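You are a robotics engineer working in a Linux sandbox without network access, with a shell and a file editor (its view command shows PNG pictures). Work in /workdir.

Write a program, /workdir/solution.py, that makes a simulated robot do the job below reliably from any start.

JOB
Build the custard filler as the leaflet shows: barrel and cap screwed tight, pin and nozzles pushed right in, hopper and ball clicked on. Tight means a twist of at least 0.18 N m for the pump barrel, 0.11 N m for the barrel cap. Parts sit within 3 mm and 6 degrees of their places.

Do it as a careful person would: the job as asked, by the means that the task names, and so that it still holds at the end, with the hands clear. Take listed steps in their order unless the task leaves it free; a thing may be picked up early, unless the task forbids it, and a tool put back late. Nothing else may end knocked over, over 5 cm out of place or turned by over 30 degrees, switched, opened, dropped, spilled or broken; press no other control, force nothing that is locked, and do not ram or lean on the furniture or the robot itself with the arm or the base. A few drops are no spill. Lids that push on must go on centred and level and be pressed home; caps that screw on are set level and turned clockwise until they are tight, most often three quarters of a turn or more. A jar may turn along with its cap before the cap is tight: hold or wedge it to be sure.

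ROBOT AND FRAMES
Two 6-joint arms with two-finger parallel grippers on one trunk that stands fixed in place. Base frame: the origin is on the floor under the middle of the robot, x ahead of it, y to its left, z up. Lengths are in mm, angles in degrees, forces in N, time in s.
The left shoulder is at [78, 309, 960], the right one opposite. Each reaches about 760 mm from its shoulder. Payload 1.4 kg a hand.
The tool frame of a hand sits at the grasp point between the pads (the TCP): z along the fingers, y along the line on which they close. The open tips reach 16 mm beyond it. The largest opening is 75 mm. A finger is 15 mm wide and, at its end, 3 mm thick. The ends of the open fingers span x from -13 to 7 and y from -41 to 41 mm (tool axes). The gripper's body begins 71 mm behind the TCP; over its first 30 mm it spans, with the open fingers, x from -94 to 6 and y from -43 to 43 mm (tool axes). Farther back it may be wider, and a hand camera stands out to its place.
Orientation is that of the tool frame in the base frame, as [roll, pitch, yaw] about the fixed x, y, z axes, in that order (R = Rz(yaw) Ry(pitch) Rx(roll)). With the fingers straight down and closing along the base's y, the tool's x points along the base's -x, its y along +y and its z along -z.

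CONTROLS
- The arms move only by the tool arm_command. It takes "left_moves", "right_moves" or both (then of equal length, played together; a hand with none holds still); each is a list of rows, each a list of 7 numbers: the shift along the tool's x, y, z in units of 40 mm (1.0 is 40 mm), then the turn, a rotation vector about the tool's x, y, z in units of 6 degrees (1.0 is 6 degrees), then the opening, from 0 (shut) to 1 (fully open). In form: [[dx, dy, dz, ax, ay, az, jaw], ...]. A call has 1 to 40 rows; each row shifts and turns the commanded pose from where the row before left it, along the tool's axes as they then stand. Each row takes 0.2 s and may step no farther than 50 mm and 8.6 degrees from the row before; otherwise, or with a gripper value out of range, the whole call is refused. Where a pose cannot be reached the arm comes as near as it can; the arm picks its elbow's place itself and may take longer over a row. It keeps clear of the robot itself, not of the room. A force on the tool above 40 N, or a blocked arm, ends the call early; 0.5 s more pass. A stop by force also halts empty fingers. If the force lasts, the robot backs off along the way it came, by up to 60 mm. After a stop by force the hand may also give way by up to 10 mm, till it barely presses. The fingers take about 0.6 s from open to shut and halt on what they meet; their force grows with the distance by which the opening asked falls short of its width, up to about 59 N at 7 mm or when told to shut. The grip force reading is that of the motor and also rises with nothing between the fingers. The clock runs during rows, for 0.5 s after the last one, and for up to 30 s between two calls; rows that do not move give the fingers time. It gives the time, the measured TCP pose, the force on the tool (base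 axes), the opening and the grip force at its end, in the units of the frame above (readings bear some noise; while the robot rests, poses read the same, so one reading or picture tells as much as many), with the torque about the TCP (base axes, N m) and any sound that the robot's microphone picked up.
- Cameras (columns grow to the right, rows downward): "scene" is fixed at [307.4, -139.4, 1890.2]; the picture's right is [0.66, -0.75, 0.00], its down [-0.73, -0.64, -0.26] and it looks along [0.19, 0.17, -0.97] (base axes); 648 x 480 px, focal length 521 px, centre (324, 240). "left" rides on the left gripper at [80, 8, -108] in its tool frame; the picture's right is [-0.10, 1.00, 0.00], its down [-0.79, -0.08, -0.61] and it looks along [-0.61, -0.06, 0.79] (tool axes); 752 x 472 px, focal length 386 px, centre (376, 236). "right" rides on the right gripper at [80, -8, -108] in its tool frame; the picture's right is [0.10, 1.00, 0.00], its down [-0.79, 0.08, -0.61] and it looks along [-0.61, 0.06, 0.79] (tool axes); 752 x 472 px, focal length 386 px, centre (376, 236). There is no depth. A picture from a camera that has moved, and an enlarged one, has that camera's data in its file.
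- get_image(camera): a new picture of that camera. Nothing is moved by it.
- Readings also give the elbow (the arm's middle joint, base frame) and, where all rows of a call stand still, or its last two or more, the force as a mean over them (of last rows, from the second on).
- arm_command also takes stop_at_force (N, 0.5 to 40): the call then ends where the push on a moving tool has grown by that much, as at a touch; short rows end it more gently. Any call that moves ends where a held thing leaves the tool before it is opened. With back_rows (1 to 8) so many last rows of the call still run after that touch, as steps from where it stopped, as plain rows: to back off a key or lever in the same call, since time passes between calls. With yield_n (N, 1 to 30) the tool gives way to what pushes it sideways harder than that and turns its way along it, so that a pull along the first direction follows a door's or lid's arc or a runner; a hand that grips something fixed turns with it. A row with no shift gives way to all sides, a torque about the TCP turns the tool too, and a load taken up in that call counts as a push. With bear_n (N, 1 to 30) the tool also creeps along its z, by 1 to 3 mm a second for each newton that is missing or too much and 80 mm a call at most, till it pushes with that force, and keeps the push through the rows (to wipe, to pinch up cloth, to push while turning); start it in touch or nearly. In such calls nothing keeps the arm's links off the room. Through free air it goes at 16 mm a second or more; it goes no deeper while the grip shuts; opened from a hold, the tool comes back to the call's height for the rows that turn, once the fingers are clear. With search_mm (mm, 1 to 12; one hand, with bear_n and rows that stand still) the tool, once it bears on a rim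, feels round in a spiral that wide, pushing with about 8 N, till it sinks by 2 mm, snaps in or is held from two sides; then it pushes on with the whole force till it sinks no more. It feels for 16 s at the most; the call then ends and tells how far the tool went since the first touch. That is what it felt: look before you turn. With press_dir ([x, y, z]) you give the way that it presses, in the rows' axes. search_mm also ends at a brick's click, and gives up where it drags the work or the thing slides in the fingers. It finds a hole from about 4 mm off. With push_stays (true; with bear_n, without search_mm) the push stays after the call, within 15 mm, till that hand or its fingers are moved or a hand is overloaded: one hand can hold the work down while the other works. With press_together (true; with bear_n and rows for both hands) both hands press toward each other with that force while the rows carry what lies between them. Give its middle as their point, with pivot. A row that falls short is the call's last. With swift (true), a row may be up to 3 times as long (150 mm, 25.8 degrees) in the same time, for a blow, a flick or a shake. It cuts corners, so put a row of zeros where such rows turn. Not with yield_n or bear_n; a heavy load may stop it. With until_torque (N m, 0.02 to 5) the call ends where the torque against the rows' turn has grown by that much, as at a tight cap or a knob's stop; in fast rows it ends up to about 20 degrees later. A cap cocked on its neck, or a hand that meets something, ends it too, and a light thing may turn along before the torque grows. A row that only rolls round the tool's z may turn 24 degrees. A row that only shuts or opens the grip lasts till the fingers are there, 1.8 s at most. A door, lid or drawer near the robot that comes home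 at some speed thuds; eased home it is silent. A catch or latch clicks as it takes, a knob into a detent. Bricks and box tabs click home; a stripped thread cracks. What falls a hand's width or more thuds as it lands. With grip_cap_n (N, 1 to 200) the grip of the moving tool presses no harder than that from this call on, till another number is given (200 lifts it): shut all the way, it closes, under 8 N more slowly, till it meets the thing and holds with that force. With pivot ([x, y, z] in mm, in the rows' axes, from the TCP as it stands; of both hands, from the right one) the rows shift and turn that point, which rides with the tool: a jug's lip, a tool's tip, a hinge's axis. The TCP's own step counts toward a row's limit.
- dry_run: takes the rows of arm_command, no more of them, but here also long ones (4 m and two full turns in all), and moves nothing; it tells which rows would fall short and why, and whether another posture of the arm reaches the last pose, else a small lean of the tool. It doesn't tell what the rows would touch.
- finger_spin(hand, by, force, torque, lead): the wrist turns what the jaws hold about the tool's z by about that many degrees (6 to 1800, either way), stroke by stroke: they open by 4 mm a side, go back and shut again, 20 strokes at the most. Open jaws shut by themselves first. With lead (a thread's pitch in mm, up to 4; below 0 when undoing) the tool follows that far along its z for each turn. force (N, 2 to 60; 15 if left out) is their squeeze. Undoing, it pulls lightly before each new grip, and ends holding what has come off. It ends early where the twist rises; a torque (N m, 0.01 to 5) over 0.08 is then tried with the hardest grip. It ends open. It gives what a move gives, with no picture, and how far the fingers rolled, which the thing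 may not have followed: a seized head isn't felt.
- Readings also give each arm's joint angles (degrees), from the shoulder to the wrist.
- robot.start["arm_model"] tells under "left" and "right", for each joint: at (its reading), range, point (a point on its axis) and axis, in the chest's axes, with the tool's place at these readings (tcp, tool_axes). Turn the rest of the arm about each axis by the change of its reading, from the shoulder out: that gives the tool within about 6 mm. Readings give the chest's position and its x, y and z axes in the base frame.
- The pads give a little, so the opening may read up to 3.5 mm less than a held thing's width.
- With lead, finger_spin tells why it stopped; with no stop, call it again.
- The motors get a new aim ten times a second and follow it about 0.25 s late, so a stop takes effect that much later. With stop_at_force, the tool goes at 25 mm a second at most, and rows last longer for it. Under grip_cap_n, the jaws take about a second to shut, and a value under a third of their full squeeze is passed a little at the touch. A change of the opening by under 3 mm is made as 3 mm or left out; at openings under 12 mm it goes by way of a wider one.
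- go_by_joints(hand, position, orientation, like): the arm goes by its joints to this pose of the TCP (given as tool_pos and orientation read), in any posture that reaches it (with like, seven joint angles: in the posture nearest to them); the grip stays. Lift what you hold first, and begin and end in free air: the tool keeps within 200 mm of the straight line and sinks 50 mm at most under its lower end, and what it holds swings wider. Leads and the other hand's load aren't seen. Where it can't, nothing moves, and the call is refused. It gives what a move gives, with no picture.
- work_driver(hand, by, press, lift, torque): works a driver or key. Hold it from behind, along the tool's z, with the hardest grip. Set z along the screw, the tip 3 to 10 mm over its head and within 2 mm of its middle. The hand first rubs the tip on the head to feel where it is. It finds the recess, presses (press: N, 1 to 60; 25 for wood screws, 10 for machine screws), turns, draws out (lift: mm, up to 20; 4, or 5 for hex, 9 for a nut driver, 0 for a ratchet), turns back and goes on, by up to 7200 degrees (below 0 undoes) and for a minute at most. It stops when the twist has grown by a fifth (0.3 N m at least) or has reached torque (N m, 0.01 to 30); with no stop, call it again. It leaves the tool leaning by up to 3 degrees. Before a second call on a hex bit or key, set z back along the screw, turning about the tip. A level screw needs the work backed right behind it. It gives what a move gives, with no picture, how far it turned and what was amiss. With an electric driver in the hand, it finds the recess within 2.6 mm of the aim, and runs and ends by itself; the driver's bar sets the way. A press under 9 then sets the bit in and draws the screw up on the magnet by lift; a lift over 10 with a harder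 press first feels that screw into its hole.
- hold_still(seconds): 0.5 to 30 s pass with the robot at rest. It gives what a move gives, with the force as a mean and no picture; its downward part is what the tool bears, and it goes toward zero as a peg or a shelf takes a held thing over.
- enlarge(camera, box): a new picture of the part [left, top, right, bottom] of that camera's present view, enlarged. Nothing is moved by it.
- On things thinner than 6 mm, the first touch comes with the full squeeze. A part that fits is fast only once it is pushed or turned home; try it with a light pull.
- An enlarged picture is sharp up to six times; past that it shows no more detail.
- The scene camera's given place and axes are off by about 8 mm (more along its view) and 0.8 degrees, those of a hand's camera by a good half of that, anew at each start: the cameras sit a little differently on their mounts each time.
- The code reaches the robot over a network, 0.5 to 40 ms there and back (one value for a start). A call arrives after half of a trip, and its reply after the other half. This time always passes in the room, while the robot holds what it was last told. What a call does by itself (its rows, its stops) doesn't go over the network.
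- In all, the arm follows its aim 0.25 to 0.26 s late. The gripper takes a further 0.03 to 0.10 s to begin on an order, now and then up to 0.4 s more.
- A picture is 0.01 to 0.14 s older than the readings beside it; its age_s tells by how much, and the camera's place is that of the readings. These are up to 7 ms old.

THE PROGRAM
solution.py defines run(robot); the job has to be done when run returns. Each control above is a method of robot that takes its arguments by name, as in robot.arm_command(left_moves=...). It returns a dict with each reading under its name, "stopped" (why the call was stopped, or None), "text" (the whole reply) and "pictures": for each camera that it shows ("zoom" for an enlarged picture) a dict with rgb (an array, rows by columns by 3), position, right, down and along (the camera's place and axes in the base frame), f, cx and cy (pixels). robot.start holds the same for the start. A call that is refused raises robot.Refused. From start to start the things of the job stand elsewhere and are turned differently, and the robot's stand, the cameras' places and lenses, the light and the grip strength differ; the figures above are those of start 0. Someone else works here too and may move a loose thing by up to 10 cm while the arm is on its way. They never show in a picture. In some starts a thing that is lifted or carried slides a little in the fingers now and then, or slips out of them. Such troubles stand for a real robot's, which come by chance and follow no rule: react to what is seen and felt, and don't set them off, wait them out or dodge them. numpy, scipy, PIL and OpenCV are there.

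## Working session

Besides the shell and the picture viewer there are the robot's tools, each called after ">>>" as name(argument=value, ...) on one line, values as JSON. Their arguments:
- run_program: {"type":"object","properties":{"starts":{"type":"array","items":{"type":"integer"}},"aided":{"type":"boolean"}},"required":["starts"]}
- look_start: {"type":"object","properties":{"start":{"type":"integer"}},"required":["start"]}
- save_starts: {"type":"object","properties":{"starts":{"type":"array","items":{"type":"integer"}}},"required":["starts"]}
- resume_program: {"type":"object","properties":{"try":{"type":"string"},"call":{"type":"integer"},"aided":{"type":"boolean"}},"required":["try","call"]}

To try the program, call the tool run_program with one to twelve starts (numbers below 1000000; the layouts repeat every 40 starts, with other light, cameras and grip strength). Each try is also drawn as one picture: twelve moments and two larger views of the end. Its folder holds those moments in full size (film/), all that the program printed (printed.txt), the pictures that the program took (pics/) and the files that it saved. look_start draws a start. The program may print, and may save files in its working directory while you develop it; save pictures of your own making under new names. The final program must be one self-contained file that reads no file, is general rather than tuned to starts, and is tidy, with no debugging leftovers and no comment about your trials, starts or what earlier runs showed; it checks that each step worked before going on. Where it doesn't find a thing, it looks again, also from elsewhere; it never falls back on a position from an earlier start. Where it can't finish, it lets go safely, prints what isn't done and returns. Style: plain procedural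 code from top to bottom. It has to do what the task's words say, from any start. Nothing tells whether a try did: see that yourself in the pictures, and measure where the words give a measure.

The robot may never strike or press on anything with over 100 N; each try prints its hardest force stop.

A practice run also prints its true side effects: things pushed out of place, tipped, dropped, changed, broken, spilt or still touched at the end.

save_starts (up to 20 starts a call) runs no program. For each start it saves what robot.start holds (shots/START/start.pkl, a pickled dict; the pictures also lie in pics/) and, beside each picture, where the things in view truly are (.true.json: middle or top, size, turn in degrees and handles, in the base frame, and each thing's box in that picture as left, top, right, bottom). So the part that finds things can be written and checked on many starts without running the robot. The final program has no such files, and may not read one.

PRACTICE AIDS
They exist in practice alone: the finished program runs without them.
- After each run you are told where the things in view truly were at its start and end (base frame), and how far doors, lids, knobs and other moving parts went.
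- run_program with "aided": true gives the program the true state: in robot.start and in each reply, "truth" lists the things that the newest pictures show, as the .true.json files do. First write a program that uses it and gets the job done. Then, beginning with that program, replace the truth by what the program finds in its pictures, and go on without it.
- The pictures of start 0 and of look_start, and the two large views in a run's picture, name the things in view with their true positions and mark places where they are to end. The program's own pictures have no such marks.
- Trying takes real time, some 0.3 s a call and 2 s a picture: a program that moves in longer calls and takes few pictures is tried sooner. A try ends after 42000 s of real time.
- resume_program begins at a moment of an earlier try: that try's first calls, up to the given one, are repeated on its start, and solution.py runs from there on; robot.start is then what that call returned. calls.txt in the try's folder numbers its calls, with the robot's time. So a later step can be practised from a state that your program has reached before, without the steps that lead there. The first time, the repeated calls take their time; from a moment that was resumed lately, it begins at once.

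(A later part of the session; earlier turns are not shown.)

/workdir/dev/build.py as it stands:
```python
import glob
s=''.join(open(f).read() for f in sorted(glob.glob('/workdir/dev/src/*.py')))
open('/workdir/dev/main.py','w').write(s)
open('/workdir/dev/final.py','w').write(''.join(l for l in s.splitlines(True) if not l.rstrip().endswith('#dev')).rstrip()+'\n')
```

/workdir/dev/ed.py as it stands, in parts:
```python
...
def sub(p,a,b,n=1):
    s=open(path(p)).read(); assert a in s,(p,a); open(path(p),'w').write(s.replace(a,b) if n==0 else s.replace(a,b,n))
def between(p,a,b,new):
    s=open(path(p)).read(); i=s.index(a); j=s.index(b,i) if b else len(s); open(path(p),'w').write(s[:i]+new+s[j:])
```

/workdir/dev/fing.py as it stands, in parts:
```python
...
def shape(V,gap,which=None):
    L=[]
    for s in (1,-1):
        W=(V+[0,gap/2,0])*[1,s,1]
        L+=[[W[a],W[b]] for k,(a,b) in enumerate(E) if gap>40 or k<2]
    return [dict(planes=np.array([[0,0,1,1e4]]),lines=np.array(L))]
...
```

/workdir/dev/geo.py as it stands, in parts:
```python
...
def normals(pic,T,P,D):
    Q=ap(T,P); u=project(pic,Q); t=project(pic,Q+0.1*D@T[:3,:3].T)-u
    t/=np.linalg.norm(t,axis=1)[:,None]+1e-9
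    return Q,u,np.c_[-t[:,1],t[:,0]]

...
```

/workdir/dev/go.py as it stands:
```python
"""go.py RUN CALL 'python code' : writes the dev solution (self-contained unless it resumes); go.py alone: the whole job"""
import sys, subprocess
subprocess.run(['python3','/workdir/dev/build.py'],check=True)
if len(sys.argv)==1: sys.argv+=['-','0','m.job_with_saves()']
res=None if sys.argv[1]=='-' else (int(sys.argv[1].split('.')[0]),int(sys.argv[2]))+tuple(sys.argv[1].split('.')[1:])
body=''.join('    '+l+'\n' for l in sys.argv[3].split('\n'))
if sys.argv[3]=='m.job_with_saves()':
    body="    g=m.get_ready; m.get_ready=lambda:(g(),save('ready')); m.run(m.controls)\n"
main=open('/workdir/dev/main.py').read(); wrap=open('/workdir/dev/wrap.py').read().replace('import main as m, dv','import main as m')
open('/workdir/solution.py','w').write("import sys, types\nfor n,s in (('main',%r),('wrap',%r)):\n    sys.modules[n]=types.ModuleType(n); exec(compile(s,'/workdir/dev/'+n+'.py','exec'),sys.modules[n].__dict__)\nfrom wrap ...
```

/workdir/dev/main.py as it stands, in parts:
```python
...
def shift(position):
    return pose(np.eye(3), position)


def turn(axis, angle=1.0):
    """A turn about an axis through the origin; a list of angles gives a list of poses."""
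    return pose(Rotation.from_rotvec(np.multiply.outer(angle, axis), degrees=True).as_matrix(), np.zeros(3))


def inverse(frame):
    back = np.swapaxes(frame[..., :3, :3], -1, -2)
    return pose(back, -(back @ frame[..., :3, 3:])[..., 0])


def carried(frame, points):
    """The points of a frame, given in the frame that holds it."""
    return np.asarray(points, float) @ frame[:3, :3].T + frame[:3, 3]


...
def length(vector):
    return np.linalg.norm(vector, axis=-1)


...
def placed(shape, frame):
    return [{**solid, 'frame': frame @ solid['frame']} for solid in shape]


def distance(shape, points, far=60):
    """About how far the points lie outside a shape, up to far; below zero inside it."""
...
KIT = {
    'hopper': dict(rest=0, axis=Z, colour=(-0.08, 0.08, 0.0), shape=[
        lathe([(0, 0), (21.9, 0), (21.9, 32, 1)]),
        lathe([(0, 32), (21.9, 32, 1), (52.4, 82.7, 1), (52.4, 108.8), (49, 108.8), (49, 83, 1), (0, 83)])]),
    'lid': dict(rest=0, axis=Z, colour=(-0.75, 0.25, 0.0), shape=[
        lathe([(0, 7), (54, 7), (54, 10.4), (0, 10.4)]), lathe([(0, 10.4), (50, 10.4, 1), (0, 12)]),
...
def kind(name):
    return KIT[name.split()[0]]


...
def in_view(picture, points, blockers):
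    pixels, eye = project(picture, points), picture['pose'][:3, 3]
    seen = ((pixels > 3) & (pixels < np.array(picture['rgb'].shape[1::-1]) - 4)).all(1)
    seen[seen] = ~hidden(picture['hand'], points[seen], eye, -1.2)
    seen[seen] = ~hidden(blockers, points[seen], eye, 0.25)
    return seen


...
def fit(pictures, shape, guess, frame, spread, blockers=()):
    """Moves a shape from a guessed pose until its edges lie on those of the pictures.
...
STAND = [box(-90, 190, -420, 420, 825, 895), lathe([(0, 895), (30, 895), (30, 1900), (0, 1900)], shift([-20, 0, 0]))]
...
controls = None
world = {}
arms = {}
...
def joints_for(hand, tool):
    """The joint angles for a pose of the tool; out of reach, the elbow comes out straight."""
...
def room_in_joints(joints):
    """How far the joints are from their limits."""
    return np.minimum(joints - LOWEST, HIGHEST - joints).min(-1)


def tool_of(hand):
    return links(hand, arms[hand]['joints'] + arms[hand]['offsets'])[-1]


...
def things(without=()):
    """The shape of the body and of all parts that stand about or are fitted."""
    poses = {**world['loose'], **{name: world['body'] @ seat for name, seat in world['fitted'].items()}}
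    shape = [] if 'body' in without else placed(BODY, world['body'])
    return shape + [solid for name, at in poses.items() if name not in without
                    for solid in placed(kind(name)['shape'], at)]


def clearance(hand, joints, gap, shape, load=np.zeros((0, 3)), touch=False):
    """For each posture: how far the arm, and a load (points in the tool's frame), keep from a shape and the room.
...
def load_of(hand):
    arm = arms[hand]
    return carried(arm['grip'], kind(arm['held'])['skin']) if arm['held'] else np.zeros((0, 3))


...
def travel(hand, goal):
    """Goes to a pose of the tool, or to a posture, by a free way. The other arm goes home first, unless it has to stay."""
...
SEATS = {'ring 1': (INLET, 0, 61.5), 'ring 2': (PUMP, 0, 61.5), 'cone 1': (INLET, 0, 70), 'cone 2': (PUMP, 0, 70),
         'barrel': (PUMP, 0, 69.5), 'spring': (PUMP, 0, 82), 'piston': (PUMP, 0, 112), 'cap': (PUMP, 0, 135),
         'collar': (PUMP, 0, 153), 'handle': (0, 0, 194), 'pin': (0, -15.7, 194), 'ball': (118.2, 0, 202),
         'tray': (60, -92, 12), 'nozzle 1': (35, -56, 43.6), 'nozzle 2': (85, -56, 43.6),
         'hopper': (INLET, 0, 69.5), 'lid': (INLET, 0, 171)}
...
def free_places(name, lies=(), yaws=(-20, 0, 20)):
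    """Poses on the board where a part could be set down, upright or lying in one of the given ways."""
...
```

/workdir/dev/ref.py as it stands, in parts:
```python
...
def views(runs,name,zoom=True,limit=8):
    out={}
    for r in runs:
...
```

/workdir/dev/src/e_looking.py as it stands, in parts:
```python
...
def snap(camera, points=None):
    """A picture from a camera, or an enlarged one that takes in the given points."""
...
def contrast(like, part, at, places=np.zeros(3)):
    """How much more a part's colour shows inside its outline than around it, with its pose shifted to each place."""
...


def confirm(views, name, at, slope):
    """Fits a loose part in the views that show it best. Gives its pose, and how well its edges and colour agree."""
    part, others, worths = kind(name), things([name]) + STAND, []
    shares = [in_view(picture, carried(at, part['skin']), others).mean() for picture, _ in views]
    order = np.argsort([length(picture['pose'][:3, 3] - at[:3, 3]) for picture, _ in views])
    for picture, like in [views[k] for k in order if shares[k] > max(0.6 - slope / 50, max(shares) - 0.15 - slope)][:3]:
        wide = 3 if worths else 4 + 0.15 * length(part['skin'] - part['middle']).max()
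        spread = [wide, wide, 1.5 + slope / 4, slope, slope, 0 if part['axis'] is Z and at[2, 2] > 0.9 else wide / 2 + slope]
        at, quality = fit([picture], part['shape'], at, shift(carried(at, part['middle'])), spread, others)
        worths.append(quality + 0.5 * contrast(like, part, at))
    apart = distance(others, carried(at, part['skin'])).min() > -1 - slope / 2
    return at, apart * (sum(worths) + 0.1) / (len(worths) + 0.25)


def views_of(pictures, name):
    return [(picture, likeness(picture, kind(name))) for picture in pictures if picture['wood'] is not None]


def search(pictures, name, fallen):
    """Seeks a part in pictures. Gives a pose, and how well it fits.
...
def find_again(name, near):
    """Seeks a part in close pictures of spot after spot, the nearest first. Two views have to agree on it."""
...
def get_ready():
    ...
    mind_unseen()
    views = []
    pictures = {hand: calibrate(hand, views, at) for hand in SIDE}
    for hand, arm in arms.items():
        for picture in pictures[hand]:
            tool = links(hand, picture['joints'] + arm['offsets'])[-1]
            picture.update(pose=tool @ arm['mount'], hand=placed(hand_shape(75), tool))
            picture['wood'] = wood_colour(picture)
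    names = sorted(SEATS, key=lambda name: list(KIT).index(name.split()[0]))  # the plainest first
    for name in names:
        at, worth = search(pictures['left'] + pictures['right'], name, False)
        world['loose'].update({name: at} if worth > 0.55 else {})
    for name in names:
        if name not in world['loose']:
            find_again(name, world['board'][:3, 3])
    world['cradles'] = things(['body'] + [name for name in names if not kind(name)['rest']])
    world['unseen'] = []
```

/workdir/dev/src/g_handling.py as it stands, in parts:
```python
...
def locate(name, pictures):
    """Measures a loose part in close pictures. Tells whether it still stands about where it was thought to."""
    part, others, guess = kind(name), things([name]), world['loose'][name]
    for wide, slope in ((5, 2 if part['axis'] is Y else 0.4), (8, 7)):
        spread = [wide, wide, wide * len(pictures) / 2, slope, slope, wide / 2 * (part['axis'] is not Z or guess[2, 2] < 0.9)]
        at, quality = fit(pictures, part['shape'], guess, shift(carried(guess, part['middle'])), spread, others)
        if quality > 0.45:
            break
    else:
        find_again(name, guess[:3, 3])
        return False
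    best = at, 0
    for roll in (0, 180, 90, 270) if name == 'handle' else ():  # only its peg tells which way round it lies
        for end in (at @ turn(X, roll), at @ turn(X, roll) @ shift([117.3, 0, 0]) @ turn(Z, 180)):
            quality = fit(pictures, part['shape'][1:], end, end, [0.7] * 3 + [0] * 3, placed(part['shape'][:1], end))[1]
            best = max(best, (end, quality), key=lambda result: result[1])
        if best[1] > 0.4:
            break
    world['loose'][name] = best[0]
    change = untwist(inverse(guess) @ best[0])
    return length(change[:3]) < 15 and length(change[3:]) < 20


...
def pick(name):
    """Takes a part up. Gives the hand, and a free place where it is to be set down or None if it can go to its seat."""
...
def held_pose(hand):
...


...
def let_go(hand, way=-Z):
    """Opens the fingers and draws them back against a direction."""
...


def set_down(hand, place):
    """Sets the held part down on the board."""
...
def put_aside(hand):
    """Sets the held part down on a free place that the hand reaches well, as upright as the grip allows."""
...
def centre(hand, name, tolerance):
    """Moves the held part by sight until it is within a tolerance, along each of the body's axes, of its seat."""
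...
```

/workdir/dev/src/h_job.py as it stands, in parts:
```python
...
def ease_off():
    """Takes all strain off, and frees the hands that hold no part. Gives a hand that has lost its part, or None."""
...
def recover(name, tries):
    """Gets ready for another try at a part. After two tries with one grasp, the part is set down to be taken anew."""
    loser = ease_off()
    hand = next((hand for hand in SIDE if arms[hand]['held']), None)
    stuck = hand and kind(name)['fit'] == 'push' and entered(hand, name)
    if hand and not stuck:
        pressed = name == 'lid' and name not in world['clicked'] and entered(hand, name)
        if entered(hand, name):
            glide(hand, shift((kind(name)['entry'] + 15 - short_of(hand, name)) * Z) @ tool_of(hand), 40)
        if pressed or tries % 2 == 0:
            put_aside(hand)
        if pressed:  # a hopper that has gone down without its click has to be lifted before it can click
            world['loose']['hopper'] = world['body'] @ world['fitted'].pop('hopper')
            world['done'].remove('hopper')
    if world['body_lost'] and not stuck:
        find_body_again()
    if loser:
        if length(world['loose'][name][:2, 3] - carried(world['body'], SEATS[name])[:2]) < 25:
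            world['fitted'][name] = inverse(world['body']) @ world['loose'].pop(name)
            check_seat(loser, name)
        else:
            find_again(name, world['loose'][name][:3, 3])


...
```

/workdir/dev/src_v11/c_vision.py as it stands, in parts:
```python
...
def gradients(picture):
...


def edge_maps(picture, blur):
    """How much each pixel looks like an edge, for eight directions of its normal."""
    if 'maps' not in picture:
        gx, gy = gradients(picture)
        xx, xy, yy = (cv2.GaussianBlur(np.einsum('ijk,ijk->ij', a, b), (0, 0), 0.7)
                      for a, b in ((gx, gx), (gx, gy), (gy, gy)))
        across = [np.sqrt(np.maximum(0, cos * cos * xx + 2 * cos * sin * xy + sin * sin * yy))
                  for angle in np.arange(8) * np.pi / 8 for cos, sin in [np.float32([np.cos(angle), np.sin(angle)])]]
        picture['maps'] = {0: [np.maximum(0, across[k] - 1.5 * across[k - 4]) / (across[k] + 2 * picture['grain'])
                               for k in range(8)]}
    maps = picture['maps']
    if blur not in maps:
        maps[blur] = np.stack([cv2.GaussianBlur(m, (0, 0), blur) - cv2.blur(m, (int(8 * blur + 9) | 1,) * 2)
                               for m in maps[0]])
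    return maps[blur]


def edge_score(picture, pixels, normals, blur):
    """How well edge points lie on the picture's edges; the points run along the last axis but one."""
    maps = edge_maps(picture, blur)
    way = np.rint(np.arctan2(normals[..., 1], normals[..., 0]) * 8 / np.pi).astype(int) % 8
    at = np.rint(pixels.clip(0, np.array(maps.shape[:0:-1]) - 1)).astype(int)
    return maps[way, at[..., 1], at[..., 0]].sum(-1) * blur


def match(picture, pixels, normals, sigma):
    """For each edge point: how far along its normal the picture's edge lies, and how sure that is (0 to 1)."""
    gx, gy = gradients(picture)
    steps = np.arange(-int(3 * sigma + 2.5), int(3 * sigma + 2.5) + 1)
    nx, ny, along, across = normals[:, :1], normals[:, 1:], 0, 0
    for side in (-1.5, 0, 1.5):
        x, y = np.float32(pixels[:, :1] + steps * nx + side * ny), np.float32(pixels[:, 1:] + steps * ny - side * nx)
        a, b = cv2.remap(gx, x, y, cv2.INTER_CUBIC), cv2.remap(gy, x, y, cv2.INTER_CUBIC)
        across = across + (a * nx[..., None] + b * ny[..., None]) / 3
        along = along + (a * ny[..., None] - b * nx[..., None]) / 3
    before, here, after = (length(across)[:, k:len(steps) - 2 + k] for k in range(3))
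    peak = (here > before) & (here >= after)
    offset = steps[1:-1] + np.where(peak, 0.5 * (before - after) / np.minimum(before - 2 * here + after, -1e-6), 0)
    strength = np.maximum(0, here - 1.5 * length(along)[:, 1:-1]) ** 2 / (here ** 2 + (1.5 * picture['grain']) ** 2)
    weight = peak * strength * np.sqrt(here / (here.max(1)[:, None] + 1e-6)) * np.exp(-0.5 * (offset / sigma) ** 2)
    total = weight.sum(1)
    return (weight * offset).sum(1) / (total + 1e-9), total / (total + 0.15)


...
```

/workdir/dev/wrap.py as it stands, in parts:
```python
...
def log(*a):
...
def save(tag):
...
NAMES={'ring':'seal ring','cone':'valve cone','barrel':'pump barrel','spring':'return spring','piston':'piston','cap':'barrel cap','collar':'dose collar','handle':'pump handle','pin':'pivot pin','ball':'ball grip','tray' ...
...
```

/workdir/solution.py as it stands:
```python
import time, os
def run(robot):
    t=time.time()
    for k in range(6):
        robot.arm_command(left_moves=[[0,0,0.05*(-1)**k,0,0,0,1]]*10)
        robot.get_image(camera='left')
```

View /workdir/view/m.png

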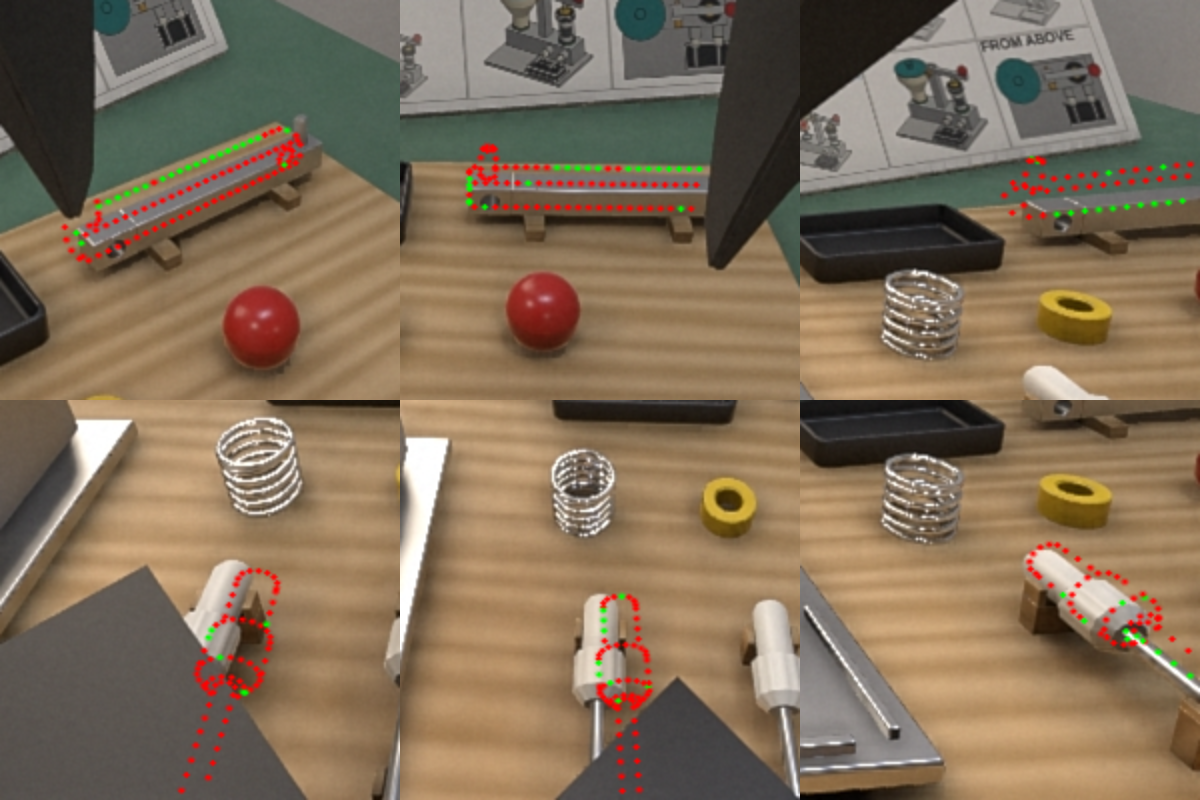

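```bash
cd /workdir/dev; sed -n '/^def search/,/^def get_ready/p' src_v10/e_looking.py; grep "search" ../runs/059_start17/dev.txt | head -20 | cut -c1-150
```

```text
def search(pictures, name, around=None, step=12):
    """Seeks a part by its colour and then its edges: on the board, or anywhere within 130 mm of a point.

    step is the angle between the turns that are tried. Gives the pose and how well it fits, or None and 0.
    """
    part, others = kind(name), things([name]) + STAND
    round_part = part['axis'] is Z
    facings = pose(world['board'][:3, :3], np.zeros(3)) @ turn(Z, np.arange(0, 360, 360 if round_part else step))
    middle = part['middle'] * (Z if round_part else 1)
    places = np.mgrid[-560:580:4, -290:200:4, 1:2].reshape(3, -1).T - Z
    inland = -distance([BOARD], places - 50 * Z)
    places = carried(world['board'], places + np.outer(part['rest'] + middle[2] - 12 * (inland < 0), Z))
    places = places[inland > 15 if around is None else length(places - around) < 130]
    places = places[distance(others, places) > 8]
    views = [(picture, like) for picture in pictures for like in [likeness(picture, part)] if like]

    def contrast(like, facing, at):
        return sum(sign * colours(like, at[..., None, :] + carried(facing, part[key] - middle)).mean(-1)
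                   for sign, key in ((1, 'inside'), (-1, 'around')))

    scores, counts = np.zeros((len(facings), len(places))), np.full(len(places), 0.3)
    for picture, like in views:
        seen = in_view(picture, places, others)
        counts += seen
        seen &= colours(dict(like, colours=cv2.dilate(like['colours'], np.ones((25, 25)))), places) > 0.4
        scores[:, seen] += [contrast(like, facing, places[seen]) for facing in facings]
    best = None, 0
    for k in peaks(places, scores.max(0) / counts, 20, 6):
        for facing in facings[list({scores[:, k].argmax(), scores[:, k].argmax() - len(facings) // 2})]:
            at, worths = shift(places[k]) @ facing @ shift(-middle), []
            shares = [in_view(picture, carried(at, part['skin']), others).mean() for picture, _ in views]
            order = np.argsort([length(picture['pose'][:3, 3] - places[k]) for picture, _ in views])
            for picture, like in [views[i] for i in order if shares[i] > max(0.6, max(shares) - 0.15)][:3]:
                wide = 3 if worths else 4 + 0.15 * length(part['skin'] - middle).max()
                spread = [wide, wide, 1.5, 0, 0, 0 if round_part else wide / 2]
                at, quality = fit([picture], part['shape'], at, at @ shift(middle), spread, others)
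                worths.append(quality + 0.5 * contrast(like, pose(at[:3, :3], np.zeros(3)), carried(at, middle)))
            if distance(others, carried(at, part['skin'])).min() > -1:
                best = max(best, (at, (sum(worths) + 0.1) / (len(worths) + 0.25)), key=lambda result: result[1])
    return best


def survey(names, pictures=()):
    """Seeks parts all over the board, from more and more places, and gives those that it has not found."""
    pictures, missing = list(pictures), list(names)
    for name in names:
        world['loose'].pop(name, None)
    world['unseen'] = placed([LOOSE_PARTS], world['board'])
    for spots, view in (((), ()), ((-380, -170, 170, 380), (380, 12, 0)), ((400, 200, 0, -200, -400), (300, 25, 25)),
                        ((-400, -200, 0, 200, 400), (300, 25, -25))):
        for x in spots:
            target = carried(world['board'], [x, -10, 10])
            tool = viewpoint(nearer_hand(target), target, *view)
            if tool is not None:
                travel(nearer_hand(target), tool)
                pictures.append(snap(nearer_hand(target)))
        for name in list(missing) if pictures else ():
            at, worth = search(pictures, name, step=12 if spots else 90)
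            if worth > 0.55:
                world['loose'][name] = at
                missing.remove(name)
        if not missing:
            break
    world['unseen'] = []
    return missing


def get_ready():
[70 109s r136]   search ('hopper',) 0.80 [-384.2   68.8    0.8    0.     0.    -0. ]
[70 109s r137]   search ('lid',) 0.73 [-235.4   68.7   -1.1    0.     0.    -0. ]
[70 109s r139]   search ('tray',) 0.90 [226.1  90.1   0.1   0.    0.   -0.1]
[70 109s r141]   search ('handle',) 0.69 [322.5 100.9  13.7   0.    0.    1.2]
[70 109s r142]   search ('cap',) 0.84 [-308.2  -43.7    1.5    0.     0.    -0. ]
[70 109s r143]   search ('ball',) 0.87 [345.6  12.5  -2.8   0.    0.   -0. ]
[70 109s r144]   search ('ring 1',) 0.91 [-408.2 -134.3    9.4    0.     0.    -0. ]
[70 109s r145]   search ('ring 2',) 0.88 [-318.7 -131.4    7.3    0.     0.    -0. ]
[70 109s r146]   search ('collar',) 0.87 [268.    9.8  -0.7   0.    0.   -0. ]
[70 109s r147]   search ('cone 1',) 0.77 [-185.9 -130.9   -0.8    0.     0.    -0. ]
[70 109s r148]   search ('cone 2',) 0.78 [-245.1 -131.3    0.1    0.     0.    -0. ]
[70 109s r149]   search ('pin',) 0.63 [ 354.5 -102.2   20.6    0.     0.    -0.3]
[70 109s r154]   search ('nozzle 1',) 0.78 [277.6 -74.5  21.2   0.    0.    0.4]
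[70 109s r159]   search ('nozzle 2',) 0.58 [207.6 -73.7  20.2   0.    0.    1. ]
[70 109s r161]   search ('piston',) 0.78 [-217.1  -39.6   -0.4    0.     0.    -0. ]
[70 109s r163]   search ('spring',) 0.72 [196.5  12.3  -3.1   0.    0.   -0. ]
[70 109s r166]   search ('barrel',) 0.74 [-402.4  -45.1    3.3    0.     0.    -0. ]
```

```bash
cd /workdir/dev; python3 - <<'EOF'
from ed import *
between('e_looking.py',"def confirm(","def views_of(",'''def peg_shows(pictures, at):
    """How well the handle's peg and hole are found. Only they tell which way round it lies."""
    bar, *rest = kind('handle')['shape']
    return fit(pictures, rest, at, at, [0.7] * 3 + [0] * 3, placed([bar], at))[1]


def confirm(views, name, at, slope):
    """Fits a loose part in the views that show it best. Gives its pose, and how well its edges and colour agree."""
    part, others, results = kind(name), things([name]) + STAND, [(at, 0.0)]
    shares = [in_view(picture, carried(at, part['skin']), others).mean() for picture, _ in views]
    order = np.argsort([length(picture['pose'][:3, 3] - at[:3, 3]) for picture, _ in views])
    for picture, like in [views[k] for k in order if shares[k] > max(0.6 - slope / 50, max(shares) - 0.15 - slope)][:3]:
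        wide = 4 + 0.15 * length(part['skin'] - part['middle']).max() * (len(results) == 1)
        spread = [wide, wide, 1.5 + slope / 4, slope, slope, 0 if part['axis'] is Z and at[2, 2] > 0.9 else wide / 2 + slope]
        found, quality = fit([picture], part['shape'], at, shift(carried(at, part['middle'])), spread, others)
        quality += 0.4 * (peg_shows([picture], found) - 0.3) if name == 'handle' else 0
        results = sorted(results + [(found, quality + 0.5 * contrast(like, part, found))], key=lambda result: -result[1])
        at = results[0][0]
    apart = distance(others, carried(at, part['skin'])).min() > -1 - slope / 2
    worths = [worth for _, worth in results[:-1][:2]]
    return at, apart * (sum(worths) + 0.1) / (len(worths) + 0.25)


''')
sub('g_handling.py',"""    for roll in (0, 180, 90, 270) if name == 'handle' else ():  # only its peg tells which way round it lies
        for end in (at @ turn(X, roll), at @ turn(X, roll) @ shift([117.3, 0, 0]) @ turn(Z, 180)):
            quality = fit(pictures, part['shape'][1:], end, end, [0.7] * 3 + [0] * 3, placed(part['shape'][:1], end))[1]
            best = max(best, (end, quality), key=lambda result: result[1])
""","""    for roll in (0, 180, 90, 270) if name == 'handle' else ():
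        for end in (at @ turn(X, roll), at @ turn(X, roll) @ shift([117.3, 0, 0]) @ turn(Z, 180)):
            best = max(best, (end, peg_shows(pictures, end)), key=lambda result: result[1])
""")
EOF
python3 build.py; python3 t23.py 61.4 61.7 59.6 > /tmp/a1 2>&1 & python3 t23.py 61.12 61.19 59.17 59.10 > /tmp/a2 2>&1; wait; cat /tmp/a1 /tmp/a2; python3 t24.py 59.17 handle "nozzle 2"
```

```text
61.4 35s hopper 0.80/2 lid 0.81/1 tray 0.88/0 handle 0.54/176 cap 0.87/2 ball 0.83/2 ring 1 0.93/3 ring 2 0.92/3 collar 0.86/1 cone 1 0.87/2 cone 2 0.85/3 pin 0.67/0 nozzle 1 0.78/1 nozzle 2 0.67/0 piston 0.82/2 spring 0.74/3 barrel 0.76/4
61.7 38s hopper 0.81/2 lid 0.79/1 tray 0.87/0 handle 0.75/9 cap 0.89/0 ball 0.83/2 ring 1 0.90/4 ring 2 0.76/2 collar 0.82/1 cone 1 0.85/2 cone 2 0.81/0 pin 0.65/3 nozzle 1 0.77/3 nozzle 2 0.74/4 piston 0.84/1 spring 0.74/1 barrel 0.67/3
59.6 39s hopper 0.79/1 lid 0.80/0 tray 0.87/1 handle 0.81/7 cap 0.88/2 ball 0.81/1 ring 1 0.88/1 ring 2 0.79/1 collar 0.85/1 cone 1 0.93/3 cone 2 0.86/4 pin 0.70/5 nozzle 1 0.77/2 nozzle 2 0.73/1 piston 0.85/1 spring 0.75/1 barrel 0.67/0
61.12 37s hopper 0.82/1 lid 0.77/0 tray 0.90/2 handle 0.77/10 cap 0.85/1 ball 0.84/2 ring 1 0.89/5 ring 2 0.74/10 collar 0.88/2 cone 1 0.86/3 cone 2 0.85/4 pin 0.75/2 nozzle 1 0.80/2 nozzle 2 0.77/1 piston 0.80/3 spring 0.73/2 barrel 0.68/2
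61.19 38s hopper 0.75/1 lid 0.80/1 tray 0.85/1 handle 0.79/14 cap 0.87/1 ball 0.78/1 ring 1 0.83/0 ring 2 0.84/2 collar 0.74/2 cone 1 0.92/2 cone 2 0.87/3 pin 0.69/5 nozzle 1 0.77/5 nozzle 2 0.71/6 piston 0.84/1 spring 0.72/3 barrel 0.67/0
59.17 35s hopper 0.78/5 lid 0.78/4 tray 0.91/4 handle 0.60/178 cap 0.86/1 ball 0.85/1 ring 1 0.90/5 ring 2 0.88/9 collar 0.86/3 cone 1 0.79/1 cone 2 0.77/4 pin 0.63/0 nozzle 1 0.74/4 nozzle 2 0.60/9 piston 0.80/4 spring 0.72/4 barrel 0.74/5
59.10 23s hopper 0.80/4 lid 0.78/3 tray 0.89/2 handle 0.65/4 cap 0.90/2 ball 0.84/2 ring 1 0.85/0 ring 2 0.80/4 collar 0.86/1 cone 1 0.94/3 cone 2 0.92/6 pin 0.75/1 nozzle 1 0.78/2 nozzle 2 0.77/1 piston 0.85/1 spring 0.74/1 barrel 0.65/0
handle old [322.5 100.9  13.7   0.    0.    1.2]
    handle [475.5 111.   16.    0.    0.  180. ] -> [ 440.3  117.1   16.5   -0.    -0.  -178.8] 0.53
    handle [360.5 109.   16.    0.    0.    0. ] -> [332.8 114.6  16.6   0.    0.    1.4] 0.55
    handle [491.5 111.   16.    0.    0.  180. ] -> [ 440.6  117.2   16.4   -0.    -0.  -178.8] 0.54
    handle [376.5 101.   16.    0.    0.    0. ] -> [332.9 114.5  16.7   0.    0.    1.4] 0.53
    handle [423.5 107.   16.    0.    0.  180. ] -> [ 439.4  116.5   17.    -0.    -0.  -178.7] 0.6
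    handle [324.5 109.   16.    0.    0.    0. ] -> [331.8 114.3  16.9   0.    0.    1.3] 0.55
    handle [-304.5  -49.    16.     0.     0.   180. ] -> [-356.1  -30.2   16.7    0.     0.   171.8] 0.47
    handle [435.5 103.   16.    0.    0.  180. ] -> [ 437.6  114.3   18.9   -0.    -0.  -178.6] 0.61
    handle [328.5 109.   16.    0.    0.    0. ] -> [331.9 114.3  16.9   0.    0.    1.3] 0.55
    handle [495.5 115.   16.    0.    0.  180. ] -> [ 440.7  117.3   16.3   -0.    -0.  -178.8] 0.54
    handle [384.5 113.   16.    0.    0.    0. ] -> [332.1 114.8  16.5   0.    0.    1.2] 0.53
nozzle 2 old [207.6 -73.7  20.2   0.    0.    1. ]
    nozzle 2 [209.4 -71.4  20.    0.    0.    0. ] -> [214.7 -72.8  16.8   0.    0.    3.2] 0.61
    nozzle 2 [209.4 -79.4  20.    0.    0.    0. ] -> [216.9 -66.3  18.5   0.    0.    2.6] 0.6
```

```bash
cd /workdir/dev; python3 - <<'EOF'
from ed import *
between('e_looking.py',"""    names = sorted(SEATS""","""    world['cradles']""",'''    doubtful = {}
    for name in sorted(SEATS, key=lambda name: list(KIT).index(name.split()[0])):  # the plainest first
        found, worth = search(pictures['left'] + pictures['right'], name, False)
        (world['loose'] if worth > 0.63 else doubtful)[name] = found if worth > 0.4 else world['board']
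    for name, guess in doubtful.items():
        find_again(name, carried(guess, kind(name)['middle']))
''')
sub('e_looking.py',"for name in names if not kind(name)['rest']","for name in SEATS if not kind(name)['rest']")
sub('g_handling.py',"find_again(name, guess[:3, 3])","find_again(name, carried(guess, part['middle']))")
sub('h_job.py',"find_again(name, world['loose'][name][:3, 3])","find_again(name, carried(world['loose'][name], kind(name)['middle']))")
EOF
cat >> wrap.py <<'EOF'
def compare(name,tag):
    at=m.inverse(m.world['body'])@m.world['loose'][name]; tr=m.controls.truth or []
    c=[x for x in tr if x['name']==NAMES[name.split()[0]]]; p=m.carried(m.world['loose'][name],centre(name))
    c=min(c,key=lambda x:m.length(x['centre']-p),default=None); ax=m.world['loose'][name][:3,1 if m.kind(name)['axis'] is m.Y else 2]
    log('CMP',tag,name,'est',p.round(),'tilt',round(np.degrees(np.arccos(ax[2]))),'head',round(np.degrees(np.arctan2(ax[1],ax[0]))),'true',c and (c['centre'],c['tilt'],c['yaw']))
def drop_test(name,where,height,rescue=True):
    log('DROPTEST',name,where,height)
    try:
        hand,place=m.pick(name); arm=m.arms[hand]
        rng=np.random.default_rng(m.controls.n)
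        spots=[m.carried(m.world['body'],[x,-80,0]) for x in (-60,-20,60,0)] if where=='plate' else sorted([p[:3,3] for p in m.free_places(name,yaws=(0,))],key=lambda p:m.length(p-m.held_pose(hand)[:3,3])+rng.random()*150)
        for s in spots:
            tool=m.shift(s+height*m.Z-m.held_pose(hand)[:3,3])@m.tool_of(hand); j=m.joints_for(hand,tool)
            if m.room_in_joints(j)>3 and m.clearance(hand,[j],arm['gap'],m.things(),m.load_of(hand))[0]>8: m.travel(hand,tool); break
        near=m.carried(m.held_pose(hand),m.kind(name)['middle']); log('drop at',near.round())
        m.let_go(hand); save('dropped '+name)
        m.find_again(name,near); compare(name,'found'); save('found '+name)
        for k in range(4*rescue):
            hand,place=m.pick(name)
            if place is None: log('RESCUED',name,k); m.put_aside(hand); break
            m.set_down(hand,place); m.snap(hand); compare(name,'set')
    except Exception:
        log('FAILED',name,traceback.format_exc()[-300:]); save('failed')
        try:
            m.ease_off()
            for hand in m.SIDE:
                if m.arms[hand]['held']: m.let_go(hand)
        except Exception: log(traceback.format_exc()[-300:])
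EOF
python3 go.py - 0 "m.world['done']=[]
import os
S=int(os.getcwd().split('start')[-1])
get_ready(); save('ready')
for name in {8:['handle','pin'],9:['nozzle 1','barrel'],11:['spring','ring 1'],13:['tray','piston']}[S]:
    try: find_again(name,carried(world['loose'][name],kind(name)['middle'])); compare(name,'standing')
    except Trouble as e: log('FAILED',e)
for t in {8:[('cone 1','board',120),('spring','plate',170),('pin','board',120),('cap','board',160),('ball','board',130),('ring 1','board',150)],9:[('piston','board',130),('collar','board',150),('nozzle 1','board',130),('lid','board',150),('cone 2','plate',160),('tray','board',150)],11:[('barrel','board',110),('handle','board',140),('ring 2','plate',160),('spring','board',140),('hopper','board',120),('ball','plate',200)],13:[('cone 1','board',160),('nozzle 2','plate',120),('pin','plate',200),('piston','plate',200),('collar','plate',200),('cap','plate',200)]}[S]:
    drop_test(*t)
stand_back()"; python3 -c "
import importlib.util as u
s=u.spec_from_file_location('s','/workdir/solution.py'); m=u.module_from_spec(s); s.loader.exec_module(m); print(m.run, m.drop_test)"
```

```text
<function run at 0x7ff8a848f380> <function drop_test at 0x7ff8a848f2e0>
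```

>>> run_program(starts=[8,9,11,13], aided=true)

```text
start 8: the simulator could not run this start; take another

start 9: the simulator could not run this start; take another

start 11: the simulator could not run this start; take another

start 13: the simulator could not run this start; take another
```

```bash
cd /workdir; ls runs | tail -8; for d in $(ls -d runs/063* 2>/dev/null); do echo $d; ls $d | head; tail -3 $d/printed.txt $d/dev.txt 2>/dev/null | cut -c1-300; done; ls -la solution.py; ps aux | head -20 | cut -c1-200; df -h /workdir | tail -1; free -m
```

```text
062_start4
062_start5
062_start6
062_start7
063_start11
063_start13
063_start8
063_start9
runs/063_start11
dev.txt
my
pics
printed.txt
solution.py
state_77.pkl
runs/063_start13
dev.txt
my
pics
printed.txt
solution.py
runs/063_start8
dev.txt
my
pics
printed.txt
solution.py
runs/063_start9
dev.txt
my
pics
printed.txt
solution.py
-rw-r--r-- 1 agent agent 121061 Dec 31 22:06 solution.py
USER       PID %CPU %MEM    VSZ   RSS TTY      STAT START   TIME COMMAND
root         1  0.3  0.3  66580 14216 ?        S<Ll  2026   5:02 /process_api --firecracker-init --addr 0.0.0.0:2024 --max-ws-buffer-size 32768 --block-local-connections --log-vsock-port 5002 --contro
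root         2  0.0  0.0      0     0 ?        S     2026   0:00 [kthreadd]
root         3  0.0  0.0      0     0 ?        S     2026   0:00 [pool_workqueue_release]
root         4  0.0  0.0      0     0 ?        I<    2026   0:00 [kworker/R-rcu_gp]
root         5  0.0  0.0      0     0 ?        I<    2026   0:00 [kworker/R-sync_wq]
root         6  0.0  0.0      0     0 ?        I<    2026   0:00 [kworker/R-kvfree_rcu_reclaim]
root         7  0.0  0.0      0     0 ?        I<    2026   0:00 [kworker/R-slub_flushwq]
root         8  0.0  0.0      0     0 ?        I<    2026   0:00 [kworker/R-netns]
root        10  0.0  0.0      0     0 ?        I<    2026   0:00 [kworker/0:0H-kblockd]
root        13  0.0  0.0      0     0 ?        I<    2026   0:00 [kworker/R-mm_percpu_wq]
root        14  0.0  0.0      0     0 ?        S     2026   0:00 [ksoftirqd/0]
root        15  0.0  0.0      0     0 ?        I     2026   0:13 [rcu_preempt]
root        16  0.0  0.0      0     0 ?        S     2026   0:00 [rcu_exp_par_gp_kthread_worker/0]
root        17  0.0  0.0      0     0 ?        S     2026   0:00 [rcu_exp_gp_kthread_worker]
root        18  0.0  0.0      0     0 ?        S     2026   0:00 [migration/0]
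root        19  0.0  0.0      0     0 ?        I<    2026   0:00 [kworker/R-vmap_drain]
root        20  0.0  0.0      0     0 ?        I<    2026   0:00 [kworker/R-vmap_drain_helpers]
root        21  0.0  0.0      0     0 ?        S     2026   0:00 [cpuhp/0]
root        22  0.0  0.0      0     0 ?        S     2026   0:00 [cpuhp/1]
/dev/vda        252G  6.9G   75G   9% /
               total        used        free      shared  buff/cache   available
Mem:            3984         241        3827          13          78        3742
Swap:              0           0           0
```

```bash
cd /workdir; for d in runs/063*; do echo $d; ls -la --time-style=full-iso $d | cut -c24-120; cat $d/printed.txt | tail -3 | cut -c1-300; grep -v "    glide\|  fit" $d/dev.txt | tail -22 | cut -c1-160; done
```

```text
runs/063_start11

nt   4096 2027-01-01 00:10:50.960411212 +0000 .
nt   4096 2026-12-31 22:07:17.900098542 +0000 ..
nt   4096 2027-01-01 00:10:50.994459352 +0000 .link
nt   5628 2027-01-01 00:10:50.965263941 +0000 dev.txt
nt   4096 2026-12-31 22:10:05.376105605 +0000 my
nt   4096 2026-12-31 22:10:05.345193893 +0000 pics
nt      0 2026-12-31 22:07:18.228799232 +0000 printed.txt
nt 121061 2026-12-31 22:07:17.908686303 +0000 solution.py
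nt  12745 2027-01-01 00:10:50.965263941 +0000 state_77.pkl
[4 2s r26]   find_body () 0.71 [573.9  46.2 751.2   0.    0.  -89.4]
[20 35s r60] RESYNC [  4.8 -17.    8.9   4.3   5.4  13.1]
[25 39s r67] RESYNC [  3.9 -17.9   7.9   5.3   4.3  14. ]
[77 113s r175]   search ('hopper',) 0.79 [-387.7   69.3   -0.9    0.     0.     0. ]
[77 113s r177]   search ('lid',) 0.82 [-236.7   71.4   -3.6    0.     0.     0. ]
[77 113s r181]   search ('tray',) 0.88 [ 2.263e+02  8.860e+01 -2.500e+00  0.000e+00  0.000e+00 -1.000e-01]
[77 113s r7395]   search ('handle',) 0.81 [315.4  86.9  15.7   0.    0.    0.8]
[77 113s r7397]   search ('cap',) 0.89 [-307.3  -40.9   -2.1    0.     0.     0. ]
[77 113s r7398]   search ('ball',) 0.82 [340.7   3.4  -2.7   0.    0.    0. ]
[77 113s r7398]   search ('ring 1',) 0.87 [-324.  -129.8    6.7    0.     0.     0. ]
[77 113s r7399]   search ('ring 2',) 0.77 [-408.7 -129.7    6.8    0.     0.     0. ]
[77 113s r7400]   search ('collar',) 0.85 [265.9   1.9  -1.6   0.    0.    0. ]
[77 113s r7401]   search ('cone 1',) 0.85 [-187.7 -132.6   -0.5    0.     0.     0. ]
[77 113s r7401]   search ('cone 2',) 0.84 [-247.6 -132.6   -0.5    0.     0.     0. ]
[77 113s r7403]   search ('pin',) 0.71 [ 351.2 -108.3   19.3    0.     0.    -0.8]
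[77 113s r7406]   search ('nozzle 1',) 0.79 [ 2.774e+02 -8.120e+01  2.030e+01  0.000e+00  0.000e+00 -2.000e-01]
[77 113s r7408]   search ('nozzle 2',) 0.74 [205.9 -79.1  20.    0.    0.   -1.6]
[77 113s r7409]   search ('piston',) 0.86 [-217.8  -42.4   -0.3    0.     0.     0. ]
[77 113s r7411]   search ('spring',) 0.74 [194.8   5.9  -2.9   0.    0.    0. ]
[77 113s r7412]   search ('barrel',) 0.72 [-399.9  -38.8   -3.6    0.     0.     0. ]
[77 113s r7412] STATE ready
runs/063_start13

nt   4096 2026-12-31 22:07:43.992099642 +0000 .
nt   4096 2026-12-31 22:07:17.900098542 +0000 ..
nt   4096 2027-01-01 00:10:49.665962982 +0000 .link
nt   5464 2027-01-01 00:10:49.628411156 +0000 dev.txt
nt   4096 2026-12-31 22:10:03.712105535 +0000 my
nt   4096 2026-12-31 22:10:03.681046743 +0000 pics
nt      0 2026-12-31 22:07:16.743585000 +0000 printed.txt
nt 121061 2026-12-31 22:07:16.429593456 +0000 solution.py
[4 2s r26]   find_body () 0.70 [549.2  50.4 743.8   0.    0.  -89.5]
[75 111s r173]   search ('hopper',) 0.83 [-3.88e+02  6.93e+01 -3.00e-01  0.00e+00  0.00e+00  0.00e+00]
[75 111s r175]   search ('lid',) 0.78 [-237.1   71.7   -2.4    0.     0.     0. ]
[75 111s r180]   search ('tray',) 0.86 [227.   90.1  -2.4   0.    0.    0.4]
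[75 111s r3806]   search ('handle',) 0.62 [320.2  95.4  14.7   0.    0.    0.5]
[75 111s r7396]   search ('cap',) 0.84 [-307.5  -39.7   -0.8    0.     0.     0. ]
[75 111s r7398]   search ('ball',) 0.81 [344.1   3.9  -1.3   0.    0.    0. ]
[75 111s r7399]   search ('ring 1',) 0.85 [-320.8 -131.2    8.2    0.     0.     0. ]
[75 111s r7399]   search ('ring 2',) 0.74 [-408.6 -130.9    6.6    0.     0.     0. ]
[75 111s r7400]   search ('collar',) 0.80 [266.9   3.4  -0.8   0.    0.    0. ]
[75 111s r7401]   search ('cone 1',) 0.87 [-187.6 -131.1   -0.4    0.     0.     0. ]
[75 111s r7402]   search ('cone 2',) 0.86 [-247.3 -131.1   -0.4    0.     0.     0. ]
[75 111s r7403]   search ('pin',) 0.60 [ 352.2 -106.7   20.     0.     0.    -0.8]
[75 111s r7405]   search ('nozzle 1',) 0.77 [ 2.789e+02 -7.930e+01  1.990e+01  0.000e+00  0.000e+00  2.000e-01]
[75 111s r7408]   search ('nozzle 2',) 0.73 [ 2.074e+02 -7.810e+01  1.990e+01  0.000e+00  0.000e+00 -1.000e-01]
[75 111s r7409]   search ('piston',) 0.86 [-217.1  -40.2   -0.7    0.     0.     0. ]
[75 111s r7410]   search ('spring',) 0.73 [196.4   6.2  -2.    0.    0.    0. ]
[75 111s r7412]   search ('barrel',) 0.63 [-400.3  -38.3   -3.8    0.     0.     0. ]
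runs/063_start8

nt   4096 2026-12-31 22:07:43.664099628 +0000 .
nt   4096 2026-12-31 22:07:17.900098542 +0000 ..
nt   4096 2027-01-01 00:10:33.348410469 +0000 .link
nt   4889 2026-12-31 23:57:31.940377511 +0000 dev.txt
nt   4096 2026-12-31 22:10:01.420105439 +0000 my
nt   4096 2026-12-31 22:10:01.403896334 +0000 pics
nt      0 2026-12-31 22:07:17.321467303 +0000 printed.txt
nt 121061 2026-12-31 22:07:16.984096762 +0000 solution.py
[4 2s r26]   find_body () 0.71 [566.6  29.8 744.1  -0.   -0.  -90.3]
[20 34s r57] RESYNC [  6.6 -18.3  10.7   4.4   7.5  14. ]
[25 39s r65] RESYNC [  6.2 -18.3   9.    6.    6.9  14.3]
[77 113s r167]   search ('hopper',) 0.79 [-388.2   69.7   -1.6    0.     0.     0. ]
[77 113s r169]   search ('lid',) 0.82 [-237.5   71.1   -3.4    0.     0.     0. ]
[77 113s r173]   search ('tray',) 0.86 [ 2.26e+02  9.05e+01 -3.80e+00  0.00e+00  0.00e+00 -1.00e-01]
[77 113s r178]   search ('handle',) 0.50 [ 442.4  105.9   15.7   -0.    -0.  -177.7]
[77 113s r180]   search ('cap',) 0.90 [-307.9  -40.9   -1.6    0.     0.     0. ]
[77 113s r182]   search ('ball',) 0.79 [342.8   5.8  -3.7   0.    0.    0. ]
[77 113s r184]   search ('ring 1',) 0.86 [-324.3 -131.     6.4    0.     0.     0. ]
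[77 113s r2407]   search ('ring 2',) 0.74 [-409.3 -131.4    6.8    0.     0.     0. ]
[77 113s r6587]   search ('collar',) 0.82 [267.3   3.5  -1.6   0.    0.    0. ]
runs/063_start9

nt   4096 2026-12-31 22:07:37.080099351 +0000 .
nt   4096 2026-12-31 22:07:17.900098542 +0000 ..
nt   4096 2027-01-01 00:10:35.548410562 +0000 .link
nt   5443 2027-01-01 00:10:35.476410559 +0000 dev.txt
nt   4096 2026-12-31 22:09:54.308105139 +0000 my
nt   4096 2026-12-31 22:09:54.296914511 +0000 pics
nt      0 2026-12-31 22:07:12.485324034 +0000 printed.txt
nt 121061 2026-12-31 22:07:12.152202706 +0000 solution.py
[4 2s r24]   find_body () 0.66 [556.4  50.8 743.    0.    0.  -88.2]
[75 113s r164]   search ('hopper',) 0.80 [-391.6   70.3    2.3    0.     0.    -0. ]
[75 113s r165]   search ('lid',) 0.80 [-236.8   70.7   -3.5    0.     0.    -0. ]
[75 113s r166]   search ('tray',) 0.87 [2.273e+02 8.850e+01 1.000e-01 0.000e+00 0.000e+00 2.000e-01]
[75 113s r168]   search ('handle',) 0.42 [346.8 135.6  16.6   0.    0.    1. ]
[75 113s r169]   search ('cap',) 0.89 [-309.3  -43.    -1.5    0.     0.    -0. ]
[75 113s r170]   search ('ball',) 0.83 [344.1   5.9  -1.8   0.    0.   -0. ]
[75 113s r170]   search ('ring 1',) 0.88 [-322.8 -130.2    4.9    0.     0.    -0. ]
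[75 113s r171]   search ('ring 2',) 0.82 [-404.7 -130.8    6.5    0.     0.    -0. ]
[75 113s r173]   search ('collar',) 0.87 [265.1   5.8  -1.    0.    0.   -0. ]
[75 113s r174]   search ('cone 1',) 0.93 [-247.4 -133.8   -0.5    0.     0.    -0. ]
[75 113s r176]   search ('cone 2',) 0.92 [-187.3 -133.7   -0.7    0.     0.    -0. ]
[75 113s r179]   search ('pin',) 0.75 [ 351.1 -105.4   20.3    0.     0.    -0.6]
[75 113s r183]   search ('nozzle 1',) 0.76 [275.7 -77.2  19.9   0.    0.    0.9]
[75 113s r188]   search ('nozzle 2',) 0.78 [207.3 -78.3  20.1   0.    0.    1.6]
[75 113s r2572]   search ('piston',) 0.87 [-217.7  -43.7   -0.6    0.     0.    -0. ]
[75 113s r7400]   search ('spring',) 0.75 [197.9  11.7  -0.3   0.    0.   -0. ]
[75 113s r7402]   search ('barrel',) 0.69 [-402.5  -39.7   -4.3    0.     0.    -0. ]
[75 113s r7402]   search ('handle',) 0.00 None
```

```bash
cd /workdir/dev; python3 - <<'EOF'
from ed import *
between('c_vision.py',"def edge_maps(","def match(",'''def edge_maps(picture, blur):
    """How much each pixel looks like an edge, for eight directions of its normal. Kept in bytes, as hundredths."""
    if 'maps' not in picture:
        gx, gy = gradients(picture)
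        xx, xy, yy = (cv2.GaussianBlur(np.einsum('ijk,ijk->ij', a, b), (0, 0), 0.7)
                      for a, b in ((gx, gx), (gx, gy), (gy, gy)))
        across = [np.sqrt(np.maximum(0, cos * cos * xx + 2 * cos * sin * xy + sin * sin * yy))
                  for angle in np.arange(8) * np.pi / 8 for cos, sin in [np.float32([np.cos(angle), np.sin(angle)])]]
        picture['maps'] = {0: [np.int8(100 * np.maximum(0, across[k] - 1.5 * across[k - 4]) / (across[k] + 2 * picture['grain']))
                               for k in range(8)]}
    maps = picture['maps']
    if blur not in maps:
        peaked = [cv2.GaussianBlur(m, (0, 0), blur) - cv2.blur(m, (int(8 * blur + 9) | 1,) * 2) for m in np.float32(maps[0])]
        maps[blur] = np.int8(np.rint(blur * np.array(peaked)).clip(-127, 127))
    return maps[blur]


def edge_score(picture, pixels, normals, blur):
    """How well edge points lie on the picture's edges; the points run along the last axis but one."""
    maps = edge_maps(picture, blur)
    way = np.rint(np.arctan2(normals[..., 1], normals[..., 0]) * 8 / np.pi).astype(int) % 8
    at = np.rint(pixels.clip(0, np.array(maps.shape[:0:-1]) - 1)).astype(int)
    return maps[way, at[..., 1], at[..., 0]].sum(-1) / 100


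''')
EOF
python3 build.py; python3 t23.py 61.12;  grep -B12 "search ('handle',) 0.00" ../runs/063_start9/dev.txt | tail -3 | cut -c1-200
```

```text
61.12 26s hopper 0.82/1 lid 0.77/0 tray 0.90/2 handle 0.77/10 cap 0.85/1 ball 0.84/2 ring 1 0.89/5 ring 2 0.74/10 collar 0.88/2 cone 1 0.86/3 cone 2 0.85/4 pin 0.75/3 nozzle 1 0.80/2 nozzle 2 0.77/2 piston 0.80/3 spring 0.74/2 barrel 0.68/2
14 pictures; peak MB 500
[21, 18, 24, 5, 21, 24, 24, 24, 18, 21, 18, 24, 24, 24]
[75 113s r7400]   search ('spring',) 0.75 [197.9  11.7  -0.3   0.    0.   -0. ]
[75 113s r7402]   search ('barrel',) 0.69 [-402.5  -39.7   -4.3    0.     0.    -0. ]
[75 113s r7402]   search ('handle',) 0.00 None
```

```bash
cd /workdir/dev; python3 go.py - 0 "import os
S=os.getcwd().split('_start')[-1]
if S not in ('9','13'):
    g=m.get_ready; m.get_ready=lambda:(g(),save('ready')); return m.run(m.controls)
m.world['done']=[]
get_ready(); save('ready')
for t in {'9':[('cone 1','board',120),('spring','board',150),('pin','board',120),('piston','board',130),('collar','board',150),('ball','board',130),('cap','board',160),('ring 1','plate',160),('handle','board',140),('lid','board',150),('hopper','board',120)],'13':[('nozzle 1','board',130),('barrel','board',110),('cone 2','plate',160),('tray','board',150),('ring 1','board',150),('pin','plate',200),('spring','plate',170),('piston','plate',200),('ball','plate',200),('collar','plate',200),('cap','plate',200)]}[S]:
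    drop_test(*t)
    if time.time()-T0>4200: break
stand_back()"; python3 -c "
import importlib.util as u
s=u.spec_from_file_location('s','/workdir/solution.py'); m=u.module_from_spec(s); s.loader.exec_module(m); print(m.run, m.drop_test, m.T0)"
```

```text
<function run at 0x7f3a0f20b4c0> <function drop_test at 0x7f3a0f20b420> 1798770769.5080583
```

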